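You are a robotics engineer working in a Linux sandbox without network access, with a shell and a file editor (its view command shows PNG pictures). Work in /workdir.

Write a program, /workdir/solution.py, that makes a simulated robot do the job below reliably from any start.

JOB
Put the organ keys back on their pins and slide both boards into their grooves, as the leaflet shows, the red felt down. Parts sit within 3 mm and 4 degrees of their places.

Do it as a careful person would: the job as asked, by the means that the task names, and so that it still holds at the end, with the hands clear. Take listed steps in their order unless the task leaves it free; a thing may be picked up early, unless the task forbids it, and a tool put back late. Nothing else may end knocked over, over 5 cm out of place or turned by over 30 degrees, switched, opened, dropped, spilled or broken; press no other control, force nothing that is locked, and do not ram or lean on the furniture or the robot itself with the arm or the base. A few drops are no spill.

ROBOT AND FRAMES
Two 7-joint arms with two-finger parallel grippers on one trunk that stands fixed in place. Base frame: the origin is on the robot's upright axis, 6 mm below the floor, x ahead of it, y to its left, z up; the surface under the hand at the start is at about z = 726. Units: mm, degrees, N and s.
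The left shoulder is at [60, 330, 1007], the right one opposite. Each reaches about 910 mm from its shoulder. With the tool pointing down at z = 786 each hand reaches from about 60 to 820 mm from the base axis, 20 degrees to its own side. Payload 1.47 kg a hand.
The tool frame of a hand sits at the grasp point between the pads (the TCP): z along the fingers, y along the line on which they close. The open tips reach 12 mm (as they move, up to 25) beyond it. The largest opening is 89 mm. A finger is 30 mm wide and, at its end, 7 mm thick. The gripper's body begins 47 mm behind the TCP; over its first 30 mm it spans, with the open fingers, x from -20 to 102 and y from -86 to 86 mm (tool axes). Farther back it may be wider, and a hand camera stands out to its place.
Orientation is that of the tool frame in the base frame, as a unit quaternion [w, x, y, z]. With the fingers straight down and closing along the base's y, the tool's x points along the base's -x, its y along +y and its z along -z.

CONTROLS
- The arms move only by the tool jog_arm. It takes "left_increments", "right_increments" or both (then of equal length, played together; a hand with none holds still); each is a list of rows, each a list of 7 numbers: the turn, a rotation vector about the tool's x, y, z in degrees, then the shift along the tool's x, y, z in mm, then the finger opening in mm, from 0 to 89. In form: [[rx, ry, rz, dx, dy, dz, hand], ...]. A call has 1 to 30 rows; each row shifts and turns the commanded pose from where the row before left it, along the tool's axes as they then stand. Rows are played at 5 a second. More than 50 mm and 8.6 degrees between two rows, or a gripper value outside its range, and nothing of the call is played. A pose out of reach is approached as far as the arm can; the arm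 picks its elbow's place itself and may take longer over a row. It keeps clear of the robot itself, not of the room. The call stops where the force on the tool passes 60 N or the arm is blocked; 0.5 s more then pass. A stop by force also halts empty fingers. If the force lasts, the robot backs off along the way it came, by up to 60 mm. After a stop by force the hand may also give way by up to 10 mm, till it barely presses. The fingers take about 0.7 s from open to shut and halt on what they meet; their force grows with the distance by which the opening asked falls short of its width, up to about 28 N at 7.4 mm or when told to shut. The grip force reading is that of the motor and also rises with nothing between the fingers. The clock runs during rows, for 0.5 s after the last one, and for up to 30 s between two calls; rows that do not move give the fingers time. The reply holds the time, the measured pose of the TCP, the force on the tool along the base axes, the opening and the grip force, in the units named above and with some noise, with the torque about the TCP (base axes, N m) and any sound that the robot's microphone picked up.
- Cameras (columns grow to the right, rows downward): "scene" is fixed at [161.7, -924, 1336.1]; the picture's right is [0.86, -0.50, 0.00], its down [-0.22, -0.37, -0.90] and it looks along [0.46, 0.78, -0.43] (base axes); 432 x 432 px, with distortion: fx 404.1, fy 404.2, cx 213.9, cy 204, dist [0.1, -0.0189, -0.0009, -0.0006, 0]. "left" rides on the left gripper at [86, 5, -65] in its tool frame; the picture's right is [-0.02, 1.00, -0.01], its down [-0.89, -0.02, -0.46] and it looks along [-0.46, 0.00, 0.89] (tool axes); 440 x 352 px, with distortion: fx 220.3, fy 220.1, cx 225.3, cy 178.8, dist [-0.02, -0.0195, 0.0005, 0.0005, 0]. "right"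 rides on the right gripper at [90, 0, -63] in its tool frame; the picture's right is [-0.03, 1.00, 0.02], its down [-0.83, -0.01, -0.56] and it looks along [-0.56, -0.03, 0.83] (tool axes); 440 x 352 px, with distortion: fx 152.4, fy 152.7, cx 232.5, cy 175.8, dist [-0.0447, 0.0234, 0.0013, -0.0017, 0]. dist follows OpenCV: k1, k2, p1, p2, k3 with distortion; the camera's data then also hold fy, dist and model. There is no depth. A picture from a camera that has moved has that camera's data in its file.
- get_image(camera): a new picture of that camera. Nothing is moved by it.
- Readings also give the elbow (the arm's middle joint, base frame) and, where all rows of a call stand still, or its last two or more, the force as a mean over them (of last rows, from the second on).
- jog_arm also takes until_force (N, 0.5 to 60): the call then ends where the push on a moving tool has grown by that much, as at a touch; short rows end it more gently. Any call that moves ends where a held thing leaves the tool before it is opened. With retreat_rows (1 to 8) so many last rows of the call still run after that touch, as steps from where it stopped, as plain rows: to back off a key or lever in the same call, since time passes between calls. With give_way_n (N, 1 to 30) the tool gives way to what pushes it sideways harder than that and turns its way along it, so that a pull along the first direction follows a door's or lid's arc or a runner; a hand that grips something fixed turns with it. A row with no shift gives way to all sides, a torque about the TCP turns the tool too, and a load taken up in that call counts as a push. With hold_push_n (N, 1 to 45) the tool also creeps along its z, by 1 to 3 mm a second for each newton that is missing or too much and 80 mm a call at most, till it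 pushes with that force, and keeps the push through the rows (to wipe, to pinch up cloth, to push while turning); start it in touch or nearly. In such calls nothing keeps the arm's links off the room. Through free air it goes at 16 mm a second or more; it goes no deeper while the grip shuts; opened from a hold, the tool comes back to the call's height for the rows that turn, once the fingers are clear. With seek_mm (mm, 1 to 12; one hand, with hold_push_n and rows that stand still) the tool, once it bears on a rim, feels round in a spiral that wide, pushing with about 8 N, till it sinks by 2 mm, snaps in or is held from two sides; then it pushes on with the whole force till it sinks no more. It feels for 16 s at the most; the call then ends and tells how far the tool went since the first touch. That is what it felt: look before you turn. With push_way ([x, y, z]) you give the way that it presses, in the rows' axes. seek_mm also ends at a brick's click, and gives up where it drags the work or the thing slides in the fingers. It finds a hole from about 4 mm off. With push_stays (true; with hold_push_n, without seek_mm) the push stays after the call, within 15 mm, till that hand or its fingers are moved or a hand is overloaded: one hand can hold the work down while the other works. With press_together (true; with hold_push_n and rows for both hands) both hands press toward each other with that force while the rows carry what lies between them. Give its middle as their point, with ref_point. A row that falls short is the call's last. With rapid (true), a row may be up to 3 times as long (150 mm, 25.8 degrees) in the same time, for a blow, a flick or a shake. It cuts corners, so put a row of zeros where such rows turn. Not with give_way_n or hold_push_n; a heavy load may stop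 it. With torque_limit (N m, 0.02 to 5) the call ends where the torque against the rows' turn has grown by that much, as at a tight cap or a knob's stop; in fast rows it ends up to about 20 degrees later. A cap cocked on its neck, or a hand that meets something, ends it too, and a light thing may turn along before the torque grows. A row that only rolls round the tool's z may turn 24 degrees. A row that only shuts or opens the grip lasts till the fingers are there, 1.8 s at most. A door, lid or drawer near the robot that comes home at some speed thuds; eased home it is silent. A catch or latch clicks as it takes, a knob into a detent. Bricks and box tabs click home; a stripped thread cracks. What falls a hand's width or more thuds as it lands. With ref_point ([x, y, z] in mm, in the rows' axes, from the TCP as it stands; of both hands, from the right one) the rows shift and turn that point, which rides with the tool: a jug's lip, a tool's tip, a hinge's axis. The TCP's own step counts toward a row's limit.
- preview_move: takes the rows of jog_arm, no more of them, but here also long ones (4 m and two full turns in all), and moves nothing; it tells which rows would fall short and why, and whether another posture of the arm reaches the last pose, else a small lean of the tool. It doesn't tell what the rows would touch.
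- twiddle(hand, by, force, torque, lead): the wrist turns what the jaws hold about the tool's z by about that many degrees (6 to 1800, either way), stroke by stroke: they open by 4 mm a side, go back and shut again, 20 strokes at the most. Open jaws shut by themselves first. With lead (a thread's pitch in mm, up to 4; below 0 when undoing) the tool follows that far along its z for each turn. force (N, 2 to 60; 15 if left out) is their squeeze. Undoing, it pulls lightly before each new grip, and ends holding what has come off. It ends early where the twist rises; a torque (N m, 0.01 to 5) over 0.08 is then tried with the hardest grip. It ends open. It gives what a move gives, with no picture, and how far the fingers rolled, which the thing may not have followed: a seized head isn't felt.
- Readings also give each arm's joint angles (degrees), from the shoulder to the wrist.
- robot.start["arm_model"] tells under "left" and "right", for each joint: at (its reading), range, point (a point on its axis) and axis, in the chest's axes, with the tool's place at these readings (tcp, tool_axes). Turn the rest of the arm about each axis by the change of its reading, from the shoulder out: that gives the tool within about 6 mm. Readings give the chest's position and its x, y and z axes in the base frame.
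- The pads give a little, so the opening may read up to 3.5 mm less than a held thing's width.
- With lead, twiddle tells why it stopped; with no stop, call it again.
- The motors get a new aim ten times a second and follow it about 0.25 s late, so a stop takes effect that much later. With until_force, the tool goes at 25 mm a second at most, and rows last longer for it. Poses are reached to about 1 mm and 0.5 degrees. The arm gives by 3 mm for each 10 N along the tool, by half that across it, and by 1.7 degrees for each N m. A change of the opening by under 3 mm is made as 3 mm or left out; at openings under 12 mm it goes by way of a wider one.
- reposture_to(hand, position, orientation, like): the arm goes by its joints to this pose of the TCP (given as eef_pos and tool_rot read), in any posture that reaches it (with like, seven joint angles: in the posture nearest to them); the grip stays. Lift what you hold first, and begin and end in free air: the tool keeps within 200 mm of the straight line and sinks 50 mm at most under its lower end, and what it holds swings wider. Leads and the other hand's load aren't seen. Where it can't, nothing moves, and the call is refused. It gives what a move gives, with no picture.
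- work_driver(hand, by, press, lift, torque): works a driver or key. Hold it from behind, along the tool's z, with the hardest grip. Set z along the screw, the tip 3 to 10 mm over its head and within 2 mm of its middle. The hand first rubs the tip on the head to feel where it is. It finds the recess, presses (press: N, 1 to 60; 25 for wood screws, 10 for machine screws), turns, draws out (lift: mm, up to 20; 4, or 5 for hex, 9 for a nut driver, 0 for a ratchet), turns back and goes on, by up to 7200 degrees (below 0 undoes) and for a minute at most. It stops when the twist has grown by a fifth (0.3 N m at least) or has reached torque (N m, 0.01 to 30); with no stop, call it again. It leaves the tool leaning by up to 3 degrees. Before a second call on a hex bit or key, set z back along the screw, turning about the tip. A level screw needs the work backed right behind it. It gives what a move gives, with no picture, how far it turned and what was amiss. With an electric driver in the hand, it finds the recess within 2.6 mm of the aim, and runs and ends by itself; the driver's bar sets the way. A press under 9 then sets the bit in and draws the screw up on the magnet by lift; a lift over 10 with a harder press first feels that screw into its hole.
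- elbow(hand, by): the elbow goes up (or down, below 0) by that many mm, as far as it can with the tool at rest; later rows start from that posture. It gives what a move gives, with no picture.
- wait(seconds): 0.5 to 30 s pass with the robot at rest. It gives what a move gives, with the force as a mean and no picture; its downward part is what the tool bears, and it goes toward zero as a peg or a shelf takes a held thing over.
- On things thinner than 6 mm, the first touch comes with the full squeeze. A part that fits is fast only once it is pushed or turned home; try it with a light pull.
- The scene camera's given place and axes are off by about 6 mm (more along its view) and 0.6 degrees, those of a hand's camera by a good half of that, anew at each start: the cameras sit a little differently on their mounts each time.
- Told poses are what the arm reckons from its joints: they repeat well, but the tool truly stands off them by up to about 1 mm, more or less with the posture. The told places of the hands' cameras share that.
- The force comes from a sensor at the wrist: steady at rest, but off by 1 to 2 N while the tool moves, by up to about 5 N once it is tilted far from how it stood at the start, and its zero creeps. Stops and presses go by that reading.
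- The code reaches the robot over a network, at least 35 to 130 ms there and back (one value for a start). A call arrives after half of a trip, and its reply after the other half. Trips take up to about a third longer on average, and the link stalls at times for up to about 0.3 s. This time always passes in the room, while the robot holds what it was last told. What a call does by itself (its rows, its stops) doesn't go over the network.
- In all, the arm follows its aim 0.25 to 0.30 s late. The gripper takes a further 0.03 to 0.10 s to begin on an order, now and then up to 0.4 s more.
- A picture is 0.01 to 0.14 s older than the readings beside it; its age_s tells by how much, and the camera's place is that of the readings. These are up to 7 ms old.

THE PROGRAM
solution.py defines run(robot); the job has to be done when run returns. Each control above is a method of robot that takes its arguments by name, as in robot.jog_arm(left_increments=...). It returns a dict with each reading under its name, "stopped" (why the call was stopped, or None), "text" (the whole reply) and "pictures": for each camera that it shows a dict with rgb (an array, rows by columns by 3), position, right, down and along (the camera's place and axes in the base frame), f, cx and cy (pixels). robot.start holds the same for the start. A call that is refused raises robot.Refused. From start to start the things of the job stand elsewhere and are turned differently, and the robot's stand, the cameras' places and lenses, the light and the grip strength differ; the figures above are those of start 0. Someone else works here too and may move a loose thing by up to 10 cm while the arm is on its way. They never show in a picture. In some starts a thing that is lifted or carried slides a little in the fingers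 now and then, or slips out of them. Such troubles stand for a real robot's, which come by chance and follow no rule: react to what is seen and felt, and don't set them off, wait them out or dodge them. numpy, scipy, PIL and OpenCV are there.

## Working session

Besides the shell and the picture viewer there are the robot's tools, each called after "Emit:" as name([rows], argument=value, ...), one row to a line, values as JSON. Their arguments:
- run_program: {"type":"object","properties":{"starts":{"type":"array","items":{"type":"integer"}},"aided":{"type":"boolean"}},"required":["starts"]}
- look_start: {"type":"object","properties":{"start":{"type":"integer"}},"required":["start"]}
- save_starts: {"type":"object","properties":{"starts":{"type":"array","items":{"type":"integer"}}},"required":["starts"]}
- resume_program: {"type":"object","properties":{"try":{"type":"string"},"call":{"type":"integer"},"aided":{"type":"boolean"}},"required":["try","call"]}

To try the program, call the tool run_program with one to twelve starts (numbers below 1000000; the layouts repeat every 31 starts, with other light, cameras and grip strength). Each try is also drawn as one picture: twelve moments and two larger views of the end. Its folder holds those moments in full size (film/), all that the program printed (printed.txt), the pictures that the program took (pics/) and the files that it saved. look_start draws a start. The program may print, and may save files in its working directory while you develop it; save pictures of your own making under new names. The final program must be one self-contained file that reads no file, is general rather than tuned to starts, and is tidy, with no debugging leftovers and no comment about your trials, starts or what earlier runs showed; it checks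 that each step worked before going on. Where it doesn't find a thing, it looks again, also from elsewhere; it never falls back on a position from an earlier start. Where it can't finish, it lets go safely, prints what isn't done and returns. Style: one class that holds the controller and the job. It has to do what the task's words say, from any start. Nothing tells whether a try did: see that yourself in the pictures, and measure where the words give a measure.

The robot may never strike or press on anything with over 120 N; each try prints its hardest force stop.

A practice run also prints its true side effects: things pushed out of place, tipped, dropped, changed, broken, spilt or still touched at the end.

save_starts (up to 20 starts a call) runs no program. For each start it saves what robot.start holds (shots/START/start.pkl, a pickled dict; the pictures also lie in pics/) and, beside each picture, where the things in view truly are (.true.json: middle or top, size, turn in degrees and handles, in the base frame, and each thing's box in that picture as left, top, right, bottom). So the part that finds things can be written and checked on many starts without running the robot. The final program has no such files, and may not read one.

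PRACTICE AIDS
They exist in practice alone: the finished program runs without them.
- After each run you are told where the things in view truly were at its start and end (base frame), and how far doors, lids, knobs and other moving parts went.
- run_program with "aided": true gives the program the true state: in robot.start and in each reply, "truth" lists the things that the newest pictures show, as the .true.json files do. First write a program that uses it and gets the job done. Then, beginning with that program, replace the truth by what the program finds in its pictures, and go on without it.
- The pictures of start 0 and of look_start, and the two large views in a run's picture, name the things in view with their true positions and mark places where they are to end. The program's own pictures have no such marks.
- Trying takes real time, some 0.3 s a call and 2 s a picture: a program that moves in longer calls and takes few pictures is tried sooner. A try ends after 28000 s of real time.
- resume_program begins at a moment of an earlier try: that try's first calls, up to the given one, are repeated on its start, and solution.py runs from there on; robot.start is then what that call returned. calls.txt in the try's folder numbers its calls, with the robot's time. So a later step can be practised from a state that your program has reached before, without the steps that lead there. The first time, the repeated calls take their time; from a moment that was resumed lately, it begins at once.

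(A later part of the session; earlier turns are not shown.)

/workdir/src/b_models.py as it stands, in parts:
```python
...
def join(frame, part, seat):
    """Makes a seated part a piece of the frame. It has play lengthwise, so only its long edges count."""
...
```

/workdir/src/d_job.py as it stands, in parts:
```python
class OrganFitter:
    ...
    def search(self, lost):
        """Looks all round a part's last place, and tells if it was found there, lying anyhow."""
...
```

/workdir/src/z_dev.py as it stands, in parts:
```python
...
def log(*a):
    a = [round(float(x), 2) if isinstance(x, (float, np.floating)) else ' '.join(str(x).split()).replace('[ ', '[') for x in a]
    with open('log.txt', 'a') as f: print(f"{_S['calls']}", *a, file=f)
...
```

Emit:
run_program(starts=[8,9,10,11,12,13,14,15], aided=true)

```text
start 8: the program ran to its end; ended at 409 s after 215 calls; force stops 0; side effects: none; picture: runs/023_start8/film.png
truly, at the start (base frame, mm): key frame middle [695.0, -79.0, 746.0], turned -91.0 degrees; white organ key middle [659.0, 300.0, 725.0], turned 85.0 degrees; black organ key middle [834.0, 239.0, 730.0], turned -174.0 degrees; white organ key middle [647.0, 193.0, 725.0], turned 83.0 degrees; black organ key middle [831.0, -356.0, 730.0], turned -172.0 degrees; white organ key middle [690.0, -485.0, 725.0], turned 89.0 degrees; white organ key middle [645.0, 92.0, 725.0], turned 85.0 degrees; black organ key middle [677.0, -299.0, 730.0], turned -83.0 degrees; white organ key middle [652.0, 357.0, 725.0], turned 92.0 degrees; black organ key middle [683.0, -392.0, 730.0], turned -81.0 degrees; white organ key middle [645.0, 145.0, 725.0], turned 89.0 degrees; black organ key middle [714.0, -419.0, 730.0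], turned 104.0 degrees; white organ key middle [655.0, 250.0, 725.0], turned -97.0 degrees; white organ key middle [691.0, -544.0, 725.0], turned 94.0 degrees; low front board middle [655.0, -267.0, 727.0], turned -172.0 degrees; felted stop board middle [674.0, -345.0, 734.0], turned 4.0 degrees
truly, at the end (base frame, mm): key frame middle [639.0, -96.0, 746.0], turned -92.0 degrees; white organ key middle [659.0, 300.0, 725.0], turned 85.0 degrees; black organ key middle [834.0, 239.0, 730.0], turned -174.0 degrees; white organ key middle [647.0, 193.0, 725.0], turned 83.0 degrees; black organ key middle [831.0, -356.0, 730.0], turned -172.0 degrees; white organ key middle [690.0, -485.0, 725.0], turned 89.0 degrees; white organ key middle [645.0, 92.0, 725.0], turned 85.0 degrees; black organ key middle [661.0, 1.0, 798.0], turned -91.0 degrees; white organ key middle [652.0, 357.0, 725.0], turned 92.0 degrees; black organ key middle [667.0, -164.0, 763.0], turned 126.0 degrees; white organ key middle [645.0, 145.0, 725.0], turned 89.0 degrees; black organ key middle [714.0, -419.0, 730.0], turned 104.0 degrees; white organ key middle [655.0, 250.0, 725.0], turned -97.0 degrees; white organ key middle [691.0, -544.0, 725.0], turned 94.0 degrees; low front board middle [655.0, -267.0, 727.0], turned -172.0 degrees; felted stop board middle [674.0, -345.0, 734.0], turned 4.0 degrees
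EXC

start 9: the program ran to its end; ended at 1702 s after 852 calls; force stops 0; side effects: none; picture: runs/023_start9/film.png
truly, at the start (base frame, mm): key frame middle [659.0, -55.0, 759.0], turned -80.0 degrees; white organ key middle [685.0, 335.0, 735.0], turned 87.0 degrees; black organ key middle [707.0, -227.0, 741.0], turned 100.0 degrees; white organ key middle [680.0, 240.0, 735.0], turned 87.0 degrees; black organ key middle [847.0, -339.0, 741.0], turned -174.0 degrees; white organ key middle [717.0, -427.0, 735.0], turned 96.0 degrees; white organ key middle [673.0, 146.0, 735.0], turned 87.0 degrees; black organ key middle [832.0, 264.0, 741.0], turned 176.0 degrees; white organ key middle [688.0, 382.0, 735.0], turned 87.0 degrees; black organ key middle [719.0, -344.0, 741.0], turned 96.0 degrees; white organ key middle [677.0, 193.0, 735.0], turned 83.0 degrees; black organ key middle [717.0, -375.0, 741.0], turned 95.0 degrees; white organ key middle [682.0, 288.0, 735.0], turned 87.0 degrees; white organ key middle [721.0, -475.0, 735.0], turned 96.0 degrees; low front board middle [711.0, -266.0, 738.0], turned -171.0 degrees; felted stop board middle [707.0, -313.0, 745.0], turned 7.0 degrees
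truly, at the end (base frame, mm): key frame middle [659.0, -55.0, 759.0], turned -80.0 degrees; white organ key middle [685.0, 335.0, 735.0], turned 87.0 degrees; black organ key middle [686.0, -5.0, 767.0], turned -79.0 degrees; white organ key middle [680.0, 240.0, 735.0], turned 87.0 degrees; black organ key middle [540.0, -105.0, 756.0], turned 45.0 degrees; white organ key middle [717.0, -427.0, 735.0], turned 96.0 degrees; white organ key middle [673.0, 146.0, 735.0], turned 87.0 degrees; black organ key middle [698.0, -74.0, 767.0], turned -79.0 degrees; white organ key middle [688.0, 382.0, 735.0], turned 87.0 degrees; black organ key middle [693.0, -45.0, 767.0], turned -80.0 degrees; white organ key middle [677.0, 193.0, 735.0], turned 83.0 degrees; black organ key middle [680.0, 28.0, 767.0], turned -80.0 degrees; white organ key middle [682.0, 288.0, 735.0], turned 87.0 degrees; white organ key middle [721.0, -475.0, 735.0], turned 96.0 degrees; low front board middle [711.0, -266.0, 738.0], turned -171.0 degrees; felted stop board middle [707.0, -313.0, 745.0], turned 7.0 degrees
EXC

start 10: the program ran to its end; ended at 2210 s after 1079 calls; force stops 0; side effects: none; picture: runs/023_start10/film.png
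truly, at the start (base frame, mm): key frame middle [707.0, 23.0, 760.0], turned -89.0 degrees; white organ key middle [627.0, 405.0, 740.0], turned -80.0 degrees; black organ key middle [725.0, -150.0, 745.0], turned 98.0 degrees; white organ key middle [645.0, 314.0, 740.0], turned 97.0 degrees; black organ key middle [878.0, -258.0, 745.0], turned 6.0 degrees; white organ key middle [738.0, -345.0, 740.0], turned 96.0 degrees; white organ key middle [643.0, 220.0, 740.0], turned 95.0 degrees; black organ key middle [764.0, -225.0, 745.0], turned 98.0 degrees; white organ key middle [630.0, 453.0, 740.0], turned -78.0 degrees; black organ key middle [753.0, -262.0, 745.0], turned 96.0 degrees; white organ key middle [645.0, 269.0, 740.0], turned -83.0 degrees; black organ key middle [778.0, 359.0, 745.0], turned -172.0 degrees; white organ key middle [629.0, 363.0, 740.0], turned 97.0 degrees; white organ key middle [743.0, -392.0, 740.0], turned 96.0 degrees; low front board middle [748.0, -306.0, 741.0], turned -178.0 degrees; felted stop board middle [720.0, -183.0, 748.0], turned 9.0 degrees
truly, at the end (base frame, mm): key frame middle [707.0, 23.0, 760.0], turned -89.0 degrees; white organ key middle [713.0, 101.0, 762.0], turned -89.0 degrees; black organ key middle [738.0, 65.0, 767.0], turned -89.0 degrees; white organ key middle [713.0, 78.0, 762.0], turned -89.0 degrees; black organ key middle [740.0, -24.0, 767.0], turned -88.0 degrees; white organ key middle [715.0, -32.0, 762.0], turned -89.0 degrees; white organ key middle [714.0, 34.0, 762.0], turned -89.0 degrees; black organ key middle [738.0, 1.0, 767.0], turned -88.0 degrees; white organ key middle [713.0, 12.0, 762.0], turned -89.0 degrees; black organ key middle [738.0, 27.0, 767.0], turned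 -89.0 degrees; white organ key middle [714.0, -11.0, 762.0], turned -89.0 degrees; black organ key middle [738.0, 94.0, 767.0], turned -89.0 degrees; white organ key middle [714.0, 56.0, 762.0], turned -89.0 degrees; white organ key middle [716.0, -55.0, 762.0], turned -89.0 degrees; low front board middle [592.0, 20.0, 755.0], turned 91.0 degrees; felted stop board middle [741.0, 24.0, 789.0], turned 91.0 degrees

start 11: the program ran to its end; ended at 1556 s after 786 calls; force stops 0; side effects: none; picture: runs/023_start11/film.png
truly, at the start (base frame, mm): key frame middle [640.0, 43.0, 756.0], turned -101.0 degrees; white organ key middle [769.0, 395.0, 734.0], turned 72.0 degrees; black organ key middle [661.0, -132.0, 740.0], turned 95.0 degrees; white organ key middle [736.0, 289.0, 734.0], turned 70.0 degrees; black organ key middle [676.0, -189.0, 740.0], turned -84.0 degrees; white organ key middle [671.0, -340.0, 734.0], turned -85.0 degrees; white organ key middle [700.0, 198.0, 734.0], turned 70.0 degrees; black organ key middle [813.0, -254.0, 740.0], turned -175.0 degrees; white organ key middle [776.0, 434.0, 734.0], turned 71.0 degrees; black organ key middle [679.0, -254.0, 740.0], turned 97.0 degrees; white organ key middle [715.0, 257.0, 734.0], turned 71.0 degrees; black organ key middle [876.0, 255.0, 740.0], turned 156.0 degrees; white organ key middle [756.0, 344.0, 734.0], turned 67.0 degrees; white organ key middle [676.0, -387.0, 734.0], turned -84.0 degrees; low front board middle [684.0, -218.0, 736.0], turned 5.0 degrees; felted stop board middle [680.0, -296.0, 743.0], turned 6.0 degrees
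truly, at the end (base frame, mm): key frame middle [640.0, 43.0, 756.0], turned -101.0 degrees; white organ key middle [769.0, 395.0, 734.0], turned 72.0 degrees; black organ key middle [679.0, 79.0, 764.0], turned -100.0 degrees; white organ key middle [736.0, 289.0, 734.0], turned 70.0 degrees; black organ key middle [682.0, -93.0, 740.0], turned -96.0 degrees; white organ key middle [679.0, -341.0, 734.0], turned -84.0 degrees; white organ key middle [700.0, 198.0, 734.0], turned 70.0 degrees; black organ key middle [685.0, 109.0, 764.0], turned -101.0 degrees; white organ key middle [776.0, 434.0, 734.0], turned 71.0 degrees; black organ key middle [671.0, 40.0, 764.0], turned -101.0 degrees; white organ key middle [715.0, 257.0, 734.0], turned 71.0 degrees; black organ key middle [666.0, 15.0, 764.0], turned -101.0 degrees; white organ key middle [756.0, 344.0, 734.0], turned 67.0 degrees; white organ key middle [685.0, -389.0, 734.0], turned -83.0 degrees; low front board middle [690.0, -220.0, 736.0], turned 6.0 degrees; felted stop board middle [687.0, -297.0, 743.0], turned 7.0 degrees
EXC

start 12: the program ran to its end; ended at 1280 s after 613 calls; force stops 0; side effects: none; picture: runs/023_start12/film.png
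truly, at the start (base frame, mm): key frame middle [628.0, 50.0, 750.0], turned -89.0 degrees; white organ key middle [534.0, 309.0, 727.0], turned 180.0 degrees; black organ key middle [601.0, 486.0, 733.0], turned 89.0 degrees; white organ key middle [651.0, 323.0, 727.0], turned 7.0 degrees; black organ key middle [532.0, -289.0, 733.0], turned 177.0 degrees; white organ key middle [714.0, -296.0, 727.0], turned -174.0 degrees; white organ key middle [776.0, 321.0, 727.0], turned -176.0 degrees; black organ key middle [636.0, -130.0, 733.0], turned -101.0 degrees; white organ key middle [498.0, 316.0, 727.0], turned -179.0 degrees; black organ key middle [617.0, -285.0, 733.0], turned 171.0 degrees; white organ key middle [711.0, 321.0, 727.0], turned -179.0 degrees; black organ key middle [661.0, -260.0, 733.0], turned 180.0 degrees; white organ key middle [586.0, 320.0, 727.0], turned -6.0 degrees; white organ key middle [759.0, -296.0, 727.0], turned -180.0 degrees; low front board middle [481.0, -270.0, 729.0], turned 90.0 degrees; felted stop board middle [568.0, -290.0, 736.0], turned 83.0 degrees
truly, at the end (base frame, mm): key frame middle [628.0, 50.0, 750.0], turned -89.0 degrees; white organ key middle [633.0, 138.0, 752.0], turned -89.0 degrees; black organ key middle [664.0, -2.0, 758.0], turned -89.0 degrees; white organ key middle [635.0, 113.0, 752.0], turned -89.0 degrees; black organ key middle [664.0, 27.0, 758.0], turned -89.0 degrees; white organ key middle [713.0, -295.0, 727.0], turned -174.0 degrees; white organ key middle [480.0, 52.0, 741.0], turned -84.0 degrees; black organ key middle [661.0, 129.0, 758.0], turned -89.0 degrees; white organ key middle [498.0, 316.0, 727.0], turned -179.0 degrees; black organ key middle [662.0, 98.0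, 758.0], turned -89.0 degrees; white organ key middle [711.0, 321.0, 727.0], turned -179.0 degrees; black organ key middle [663.0, 54.0, 758.0], turned -88.0 degrees; white organ key middle [634.0, 89.0, 752.0], turned -89.0 degrees; white organ key middle [754.0, -296.0, 727.0], turned -180.0 degrees; low front board middle [481.0, -270.0, 729.0], turned 90.0 degrees; felted stop board middle [568.0, -292.0, 736.0], turned 83.0 degrees
EXC

start 13: the program ran to its end; ended at 2149 s after 1034 calls; force stops 0; side effects: none; picture: runs/023_start13/film.png
truly, at the start (base frame, mm): key frame middle [687.0, -31.0, 758.0], turned -84.0 degrees; white organ key middle [628.0, 358.0, 734.0], turned 85.0 degrees; black organ key middle [735.0, -193.0, 740.0], turned 93.0 degrees; white organ key middle [656.0, 251.0, 734.0], turned 94.0 degrees; black organ key middle [739.0, -313.0, 740.0], turned 97.0 degrees; white organ key middle [739.0, -390.0, 734.0], turned 95.0 degrees; white organ key middle [657.0, 160.0, 734.0], turned 82.0 degrees; black organ key middle [741.0, -279.0, 740.0], turned 96.0 degrees; white organ key middle [628.0, 403.0, 734.0], turned 86.0 degrees; black organ key middle [881.0, -305.0, 740.0], turned -173.0 degrees; white organ key middle [655.0, 212.0, 734.0], turned 95.0 degrees; black organ key middle [809.0, 275.0, 740.0], turned -7.0 degrees; white organ key middle [649.0, 300.0, 734.0], turned -79.0 degrees; white organ key middle [746.0, -454.0, 734.0], turned 96.0 degrees; low front board middle [721.0, -225.0, 737.0], turned 6.0 degrees; felted stop board middle [719.0, -351.0, 744.0], turned -174.0 degrees
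truly, at the end (base frame, mm): key frame middle [687.0, -31.0, 758.0], turned -84.0 degrees; white organ key middle [694.0, -17.0, 760.0], turned -85.0 degrees; black organ key middle [722.0, -24.0, 766.0], turned -85.0 degrees; white organ key middle [689.0, 32.0, 760.0], turned -85.0 degrees; black organ key middle [715.0, 50.0, 766.0], turned -85.0 degrees; white organ key middle [701.0, -91.0, 760.0], turned -85.0 degrees; white organ key middle [687.0, 56.0, 760.0], turned -84.0 degrees; black organ key middle [718.0, 18.0, 766.0], turned -84.0 degrees; white organ key middle [695.0, -42.0, 760.0], turned -85.0 degrees; black organ key middle [727.0, -80.0, 766.0], turned -85.0 degrees; white organ key middle [697.0, -67.0, 760.0], turned -85.0 degrees; black organ key middle [724.0, -52.0, 766.0], turned -84.0 degrees; white organ key middle [691.0, 7.0, 760.0], turned -85.0 degrees; white organ key middle [703.0, -116.0, 760.0], turned -84.0 degrees; low front board middle [560.0, -42.0, 751.0], turned 96.0 degrees; felted stop board middle [724.0, -27.0, 789.0], turned -84.0 degrees

start 14: the program ran to its end; ended at 944 s after 463 calls; force stops 0; side effects: none; picture: runs/023_start14/film.png
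truly, at the start (base frame, mm): key frame middle [614.0, -94.0, 761.0], turned -90.0 degrees; white organ key middle [618.0, 288.0, 741.0], turned 80.0 degrees; black organ key middle [759.0, -402.0, 746.0], turned 169.0 degrees; white organ key middle [600.0, 197.0, 741.0], turned 85.0 degrees; black organ key middle [776.0, 191.0, 746.0], turned -9.0 degrees; white organ key middle [596.0, -472.0, 741.0], turned 91.0 degrees; white organ key middle [597.0, 92.0, 741.0], turned 86.0 degrees; black organ key middle [633.0, -334.0, 746.0], turned 88.0 degrees; white organ key middle [605.0, 362.0, 741.0], turned 86.0 degrees; black organ key middle [611.0, -381.0, 746.0], turned 103.0 degrees; white organ key middle [595.0, 147.0, 741.0], turned 85.0 degrees; black organ key middle [630.0, -428.0, 746.0], turned 91.0 degrees; white organ key middle [618.0, 239.0, 741.0], turned -101.0 degrees; white organ key middle [613.0, -513.0, 741.0], turned 92.0 degrees; low front board middle [615.0, -253.0, 743.0], turned -1.0 degrees; felted stop board middle [647.0, -300.0, 749.0], turned -9.0 degrees
truly, at the end (base frame, mm): key frame middle [614.0, -94.0, 761.0], turned -90.0 degrees; white organ key middle [618.0, 288.0, 741.0], turned 80.0 degrees; black organ key middle [646.0, -24.0, 768.0], turned -90.0 degrees; white organ key middle [621.0, -39.0, 763.0], turned -89.0 degrees; black organ key middle [645.0, -140.0, 768.0], turned -90.0 degrees; white organ key middle [596.0, -472.0, 741.0], turned 91.0 degrees; white organ key middle [621.0, -16.0, 763.0], turned -90.0 degrees; black organ key middle [646.0, -53.0, 768.0], turned -90.0 degrees; white organ key middle [605.0, 362.0, 741.0], turned 86.0 degrees; black organ key middle [646.0, -90.0, 768.0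], turned -90.0 degrees; white organ key middle [595.0, 147.0, 741.0], turned 85.0 degrees; black organ key middle [646.0, -116.0, 768.0], turned -90.0 degrees; white organ key middle [618.0, 239.0, 741.0], turned -101.0 degrees; white organ key middle [613.0, -513.0, 741.0], turned 92.0 degrees; low front board middle [615.0, -253.0, 743.0], turned -1.0 degrees; felted stop board middle [647.0, -300.0, 749.0], turned -9.0 degrees
EXC

start 15: the program ran to its end; ended at 2419 s after 1226 calls; force stops 0; side effects: none; picture: runs/023_start15/film.png
truly, at the start (base frame, mm): key frame middle [643.0, -53.0, 759.0], turned -90.0 degrees; white organ key middle [620.0, 344.0, 735.0], turned 85.0 degrees; black organ key middle [619.0, -357.0, 741.0], turned -87.0 degrees; white organ key middle [615.0, 249.0, 735.0], turned 88.0 degrees; black organ key middle [655.0, -263.0, 741.0], turned -94.0 degrees; white organ key middle [606.0, -445.0, 735.0], turned 87.0 degrees; white organ key middle [604.0, 130.0, 735.0], turned 79.0 degrees; black organ key middle [631.0, -308.0, 741.0], turned 95.0 degrees; white organ key middle [612.0, 393.0, 735.0], turned 91.0 degrees; black organ key middle [793.0, 277.0, 741.0], turned -7.0 degrees; white organ key middle [623.0, 173.0, 735.0], turned 91.0 degrees; black organ key middle [620.0, -401.0, 741.0], turned 95.0 degrees; white organ key middle [613.0, 284.0, 735.0], turned 91.0 degrees; white organ key middle [602.0, -488.0, 735.0], turned 89.0 degrees; low front board middle [634.0, -222.0, 737.0], turned 179.0 degrees; felted stop board middle [769.0, -391.0, 745.0], turned 84.0 degrees
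truly, at the end (base frame, mm): key frame middle [643.0, -53.0, 759.0], turned -90.0 degrees; white organ key middle [650.0, -41.0, 761.0], turned -90.0 degrees; black organ key middle [679.0, 25.0, 767.0], turned -90.0 degrees; white organ key middle [651.0, 8.0, 761.0], turned -90.0 degrees; black organ key middle [679.0, -7.0, 767.0], turned -90.0 degrees; white organ key middle [652.0, -17.0, 761.0], turned -90.0 degrees; white organ key middle [651.0, 34.0, 761.0], turned -91.0 degrees; black organ key middle [679.0, -49.0, 767.0], turned -90.0 degrees; white organ key middle [651.0, -66.0, 761.0], turned -90.0 degrees; black organ key middle [679.0, -106.0, 767.0], turned -90.0 degrees; white organ key middle [652.0, -91.0, 761.0], turned -89.0 degrees; black organ key middle [679.0, -78.0, 767.0], turned -90.0 degrees; white organ key middle [651.0, -115.0, 761.0], turned -90.0 degrees; white organ key middle [651.0, -140.0, 761.0], turned -90.0 degrees; low front board middle [515.0, -53.0, 753.0], turned -90.0 degrees; felted stop board middle [681.0, -54.0, 790.0], turned -90.0 degrees
```

```bash
cd /workdir && cat > S <<'EOF'
#!/usr/bin/env python3
# S run [starts...] : one-line story of each start
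import sys,glob,re
for d in sorted(glob.glob(f'/workdir/runs/{sys.argv[1]}_start*'),key=lambda d:int(d.split('start')[1])):
    if sys.argv[2:] and d.split('start')[1] not in sys.argv[2:]: continue
    out=[];last=None
    for l in open(d+'/log.txt',errors='ignore'):
        w=l.split()
        if w[1]=='TROUBLE':
            if not(out and out[-1].endswith('DROP') and 'slipped' in l): out.append(f"{w[0]}:[{w[2]}]"+' '.join(x for x in w[3:] if x not in('the','part','board'))[:34])
        elif w[1]=='DROPPED': out.append(w[0]+':DROP')
        elif w[1]=='WOUND': out.append(w[0]+':W')
        elif w[1]=='guess' and w[0]!=last:
            last=w[0]; m=re.search(r' (\d\.\d+) (\d+) \[',l); out.append(f"g{m[1][1:]}"+('/'+m[2] if m[2]!='0' else ''))
        elif w[1]=='plan' and 'other hand' in l: out.append('H')
        elif w[1]=='pressed' and int(re.search(r' (\d+) (\d+) ',l[6:])[2])>16: out.append('P'+w[2]+re.search(r' (\d+) (\d+) ',l[6:])[2])
        elif w[1]=='Traceback': out.append('EXC '+l.strip()[-130:])
        elif w[1]=='END': out.append(f'END {w[0]} real {float(w[5]):.0f}')
    print('==',d.split('/')[-1],' '.join(out))
EOF
./S 023
```

```text
== 023_start8 80:DROP g.45/90 98:[C#]no such was seen within reach 165:[C#]key frame was not found again 175:[C#]key frame was not found again 185:[C#]key frame was not found again 195:[C#]key frame was not found again 205:[C#]key frame was not found again 215:[C#]key frame was not found again EXC se RuntimeError(f"{name}: {trouble or 'it could not be taken the right way'}") RuntimeError: C#: the key frame was not found again END 215 real 419
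== 023_start9 112:[D#]slipped out of fingers g.69 139:DROP g.68/90 g.67/90 H g.59 219:[D#]slipped out of fingers g.6/90 g.6/90 H g.62 358:[G#]arm fell short of its aim 397:DROP g.61/90 420:[G#]fingers met something beside g.59/90 g.58/90 H 467:[G#]slipped out of fingers g.59/90 g.61/90 H g.62 549:DROP g.67 g.61 620:[A#]arm fell short of its aim 672:DROP g.38/180 696:[A#]fingers did not close on g.53 726:[A#]is not over its seat g.33/180 765:[A#]no such was seen within reach 794:[A#]no such was seen within reach 823:[A#]no such was seen within reach 852:[A#]no such was seen within reach EXC e RuntimeError(f"{name}: {trouble or 'it could not be taken the right way'}") RuntimeError: A#: no such part was seen within reach END 852 real 1617
== 023_start10 56:W 188:DROP g.49/90 g.5/90 H g.54 306:DROP g.52 g.53 469:DROP g.57/180 g.54/180 H g.42/270 H 573:W g.67 628:DROP g.59 g.67 700:DROP g.45/270 g.44/270 H g.68 780:W 781:[B]arm fell short of its aim 791:W g.66 846:DROP g.69 883:DROP g.6/90 908:[front]fingers met something beside g.66/90 933:[front]fingers met something beside g.67/90 g.66/90 H g.63 END 1079 real 2067
== 023_start11 65:DROP g.35/90 91:[C#]fingers did not close on g.49 118:[C#]slipped out of fingers g.55 g.57 189:DROP g.56/90 g.58/90 H g.66 273:[D#]slipped out of fingers g.65 g.66 380:[G#]arm fell short of its aim 431:[G#]slipped out of fingers g.67/270 g.69/270 H 490:DROP g.55/90 g.58/90 H g.66 583:[A#]no such was seen within reach 612:[A#]no such was seen within reach 641:[A#]no such was seen within reach 670:[A#]no such was seen within reach 699:[A#]no such was seen within reach 728:[A#]no such was seen within reach 757:[A#]no such was seen within reach 786:[A#]no such was seen within reach EXC e RuntimeError(f"{name}: {trouble or 'it could not be taken the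 right way'}") RuntimeError: A#: no such part was seen within reach END 786 real 1491
== 023_start12 64:DROP g.79/90 g.67/90 H g.61 330:DROP g.65/90 g.66/90 H g.75 452:DROP g.49/90 476:[F]fingers met something beside g.37/270 499:[F]fingers met something beside g.39/90 522:[F]fingers met something beside g.37/90 545:[F]fingers met something beside g.4/270 568:[F]fingers met something beside g.38/90 593:[F]fingers did not close on g.39/270 613:[F]is no longer where it was EXC se RuntimeError(f"{name}: {trouble or 'it could not be taken the right way'}") RuntimeError: F: the part is no longer where it was END 613 real 1279
== 023_start13 137:DROP g.59 g.61 247:DROP g.74/270 g.69/270 H g.57 328:DROP g.64/270 g.62/270 H g.58 410:W 411:[A#]arm fell short of its aim 421:W g.59 466:DROP g.55/270 g.56/270 H g.76 589:DROP g.6/90 g.58/90 H g.74 828:DROP g.75 865:W g.77 903:DROP g.77 g.77 END 1034 real 2092
== 023_start14 157:DROP g.56/270 g.58/270 H g.53 253:[A#]arm fell short of its aim 353:DROP g.55/90 g.53/90 H g.75 444:W 445:[D]arm fell short of its aim 448:[D]arm fell short of its aim 451:[D]arm fell short of its aim 454:[D]arm fell short of its aim 457:[D]arm fell short of its aim 460:[D]arm fell short of its aim 463:[D]arm fell short of its aim EXC l raise RuntimeError(f"{name}: {trouble or 'it could not be taken the right way'}") RuntimeError: D: the arm fell short of its aim END 463 real 880
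== 023_start15 87:DROP g.64/90 g.64/90 H g.64 234:DROP g.66/90 g.66/90 H g.61 330:[A#]arm fell short of its aim 333:[A#]arm fell short of its aim g.61 361:DROP g.38/180 381:[A#]is no longer where it was g.44/180 405:[A#]fingers did not close on g.72/90 g.67/90 H g.62 519:DROP g.76 g.76 611:DROP g.59/270 g.61/270 H 671:DROP g.66/90 g.67/90 H g.76 775:DROP g.71 802:DROP g.78 g.75 991:DROP g.7/270 g.62/270 H 1040:DROP g.78 g.77 1111:DROP g.81 g.77 END 1226 real 2306
```

```bash
cd /workdir && cat > M <<'EOF'
#!/bin/bash
# M run_start from to : compact moves
awk -v a=$2 -v b=$3 '$1>=a && $1<=b' runs/$1/log.txt | grep -a -v -e ' shot ' -e Trace | sed -e '/ mv /{s/ F \[\([^]]*\)\] \[[^]]*\]/ F[\1]/;s/\.[0-9]*//g;s/-0\b/0/g;s/,//g}' -e 's/ None$//' -e 's/stopped in row \([0-9]*\) ([a-z]* hand): the force on the tool changed.*/TOUCH/' | cut -c1-${W:-190}
EOF
chmod +x M; ./M 023_start9 352 359; echo; ./M 023_start11 379 380; ./M 023_start14 252 253;  ./M 023_start15 329 333; echo; ./M 023_start14 441 451; echo; ./M 023_start13 409 411; echo; ./M 023_start10 779 781
```

```text
352 seating F# 0.61 [0.16 -0.27]
352 frame fit 0.49 [0.1 -0.37] -0.01
353 mv r [743 -36 852 100 -8 0 ] err [0 0 0 0 0 0] w 0 F[0 0 0] q [17 63 16 41 -17 69 -71]
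354 mv r [743 -36 824 100 -8 0 ] err [0 0 0 0 0 0] w 0 F[0 0 0] q [17 64 16 43 -17 65 -70]
355 mv r [743 -36 780 100 -7 0] err [1 0 12 0 0 0] w 0 F[0 0 1] q [17 66 15 45 -18 61 -70] TOUCH
355 pressed F# 8 8 0.32 [0.0, 0.7, 1.2]
355 plan G# right untouched 0 -> bench cost 19.38 room 2.09 [24.29 12. 0. 0. 22. ] 20.19
356 mv r [744 -36 855 100 -8 0] err [0 0 0 0 0 0] w 0 F[0 0 0] q [17 64 16 39 -17 70 -71]
357 mv r [821 -332 808 -83 22 0] err [-72 271 45 169 -27 0] w 40 F[0 0 0] q [20 71 10 23 -12 80 -60]
358 mv r [821 -332 808 -83 22 0] err [-72 271 46 169 -27 0] w 40 F[0 0 0] q [20 71 10 23 -12 80 -60]
358 TROUBLE G# the arm fell short of its aim
359 mv r [749 -60 854 0 8 0] err [0 0 0 84 -13 0] w 44 F[0 0 0] q [20 71 10 23 -12 80 -60]

379 mv r [798 -234 813 -84 12 0] err [-72 236 40 145 -23 0] w 39 F[0 0 0] q [23 75 37 20 -46 83 -24]
380 mv r [798 -234 813 -84 12 0] err [-71 235 41 145 -23 0] w 39 F[0 0 0] q [23 75 36 21 -45 82 -23]
380 TROUBLE G# the arm fell short of its aim
252 mv l [762 193 806 81 -12 0] err [-67 -276 54 -153 26 0] w 40 F[0 0 0] q [32 73 24 21 -36 78 -29]
253 mv l [762 193 806 81 -12 0] err [-67 -276 54 -153 26 0] w 40 F[0 0 0] q [32 74 24 19 -36 79 -29]
253 TROUBLE A# the arm fell short of its aim
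329 mv l [776 253 815 83 -12 0] err [-47 -296 40 -155 28 0] w 39 F[0 0 0] q [26 76 36 21 -49 77 -31]
330 mv l [776 253 815 83 -12 0] err [-47 -296 40 -155 28 0] w 39 F[0 0 0] q [26 76 36 21 -49 77 -31]
330 TROUBLE A# the arm fell short of its aim
331 mv l [728 -42 855 5 2 0] err [0 0 0 -77 14 0] w 44 F[0 0 0] q [26 76 36 21 -49 77 -31]
332 mv l [676 -13 890 -33 9 0] err [25 25 0 -38 7 0] w 44 F[0 0 0] q [6 53 43 64 -51 67 -21]
333 mv l [676 -13 890 -33 9 0] err [-6 10 -2 -19 3 1] w 44 F[0 0 0] q [9 52 40 63 -45 72 -1]
333 TROUBLE A# the arm fell short of its aim

441 mv r [607 -37 843 0 0 -1] err [0 0 0 0 0 0] w 18 F[0 0 0] q [162 -85 -82 79 -84 98 62]
442 mv r [590 -112 846 6 0 25] err [0 0 0 0 0 0] w 88 F[0 0 0] q [133 -86 -84 119 -107 83 68]
443 seating D 0.58 [-2.69 3.66]
443 frame fit 0.46 [-0.53 -0.41] 0.02
444 mv r [695 -37 853 90 0 0 ] err [-5 -3 8 -3 0 1] w 0 F[0 1 0] q [175 -79 -90 51 -80 95 -39]
444 WOUND UP
445 mv r [430 -430 1000 0 0 5] err [259 387 -125 86 0 -3] w 0 F[0 0 0] q [175 -78 -90 51 -80 96 -39]
445 TROUBLE D the arm fell short of its aim
446 mv r [689 -42 874 43 0 3] err [0 0 0 43 0 -1] w 4 F[0 0 0] q [175 -78 -90 51 -80 96 -39]
447 mv r [688 -42 909 64 0 2] err [0 -1 -26 21 0 0] w 4 F[0 0 0] q [174 -76 -92 52 -77 94 -38]
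448 mv r [688 -42 909 64 0 2] err [0 -1 -17 17 0 0] w 4 F[0 0 0] q [175 -75 -92 50 -76 95 -35]
448 TROUBLE D the arm fell short of its aim
449 mv r [689 -44 892 73 0 1] err [0 0 0 8 0 0] w 10 F[0 0 0] q [175 -75 -92 50 -76 95 -35]
450 mv r [689 -44 927 78 0 1] err [-1 0 -27 4 0 0] w 10 F[0 0 0] q [175 -75 -92 50 -76 96 -35]
451 mv r [689 -44 927 78 0 1] err [-1 -1 -21 3 0 0] w 10 F[0 0 0] q [175 -74 -92 51 -76 96 -35]
451 TROUBLE D the arm fell short of its aim

409 mv l [386 20 772 -75 -1 20] err [0 0 0 0 0 0] w 12 F[0 0 -1] q [139 -50 -108 139 -78 29 14]
410 mv l [675 -84 844 5 0 18] err [-31 11 -3 -9 0 0] w 12 F[0 0 0] q [175 -84 -88 75 -102 85 67]
410 WOUND UP
411 mv l [430 430 1000 0 0 5] err [214 -500 -142 -3 0 14] w 12 F[0 0 -1] q [175 -82 -87 74 -101 86 66]
411 TROUBLE A# the arm fell short of its aim

779 mv l [394 44 780 -74 1 15] err [0 0 0 0 0 0] w 11 F[0 0 0] q [157 -20 -124 144 -28 13 -18]
780 mv l [693 -36 843 0 0 13] err [-17 4 2 -4 0 0] w 11 F[0 0 0] q [175 -79 -93 66 -91 83 58]
780 WOUND UP
781 mv l [430 430 1000 0 0 5] err [247 -460 -143 -3 0 8] w 11 F[0 0 0] q [175 -79 -92 65 -90 84 57]
781 TROUBLE B the arm fell short of its aim
```

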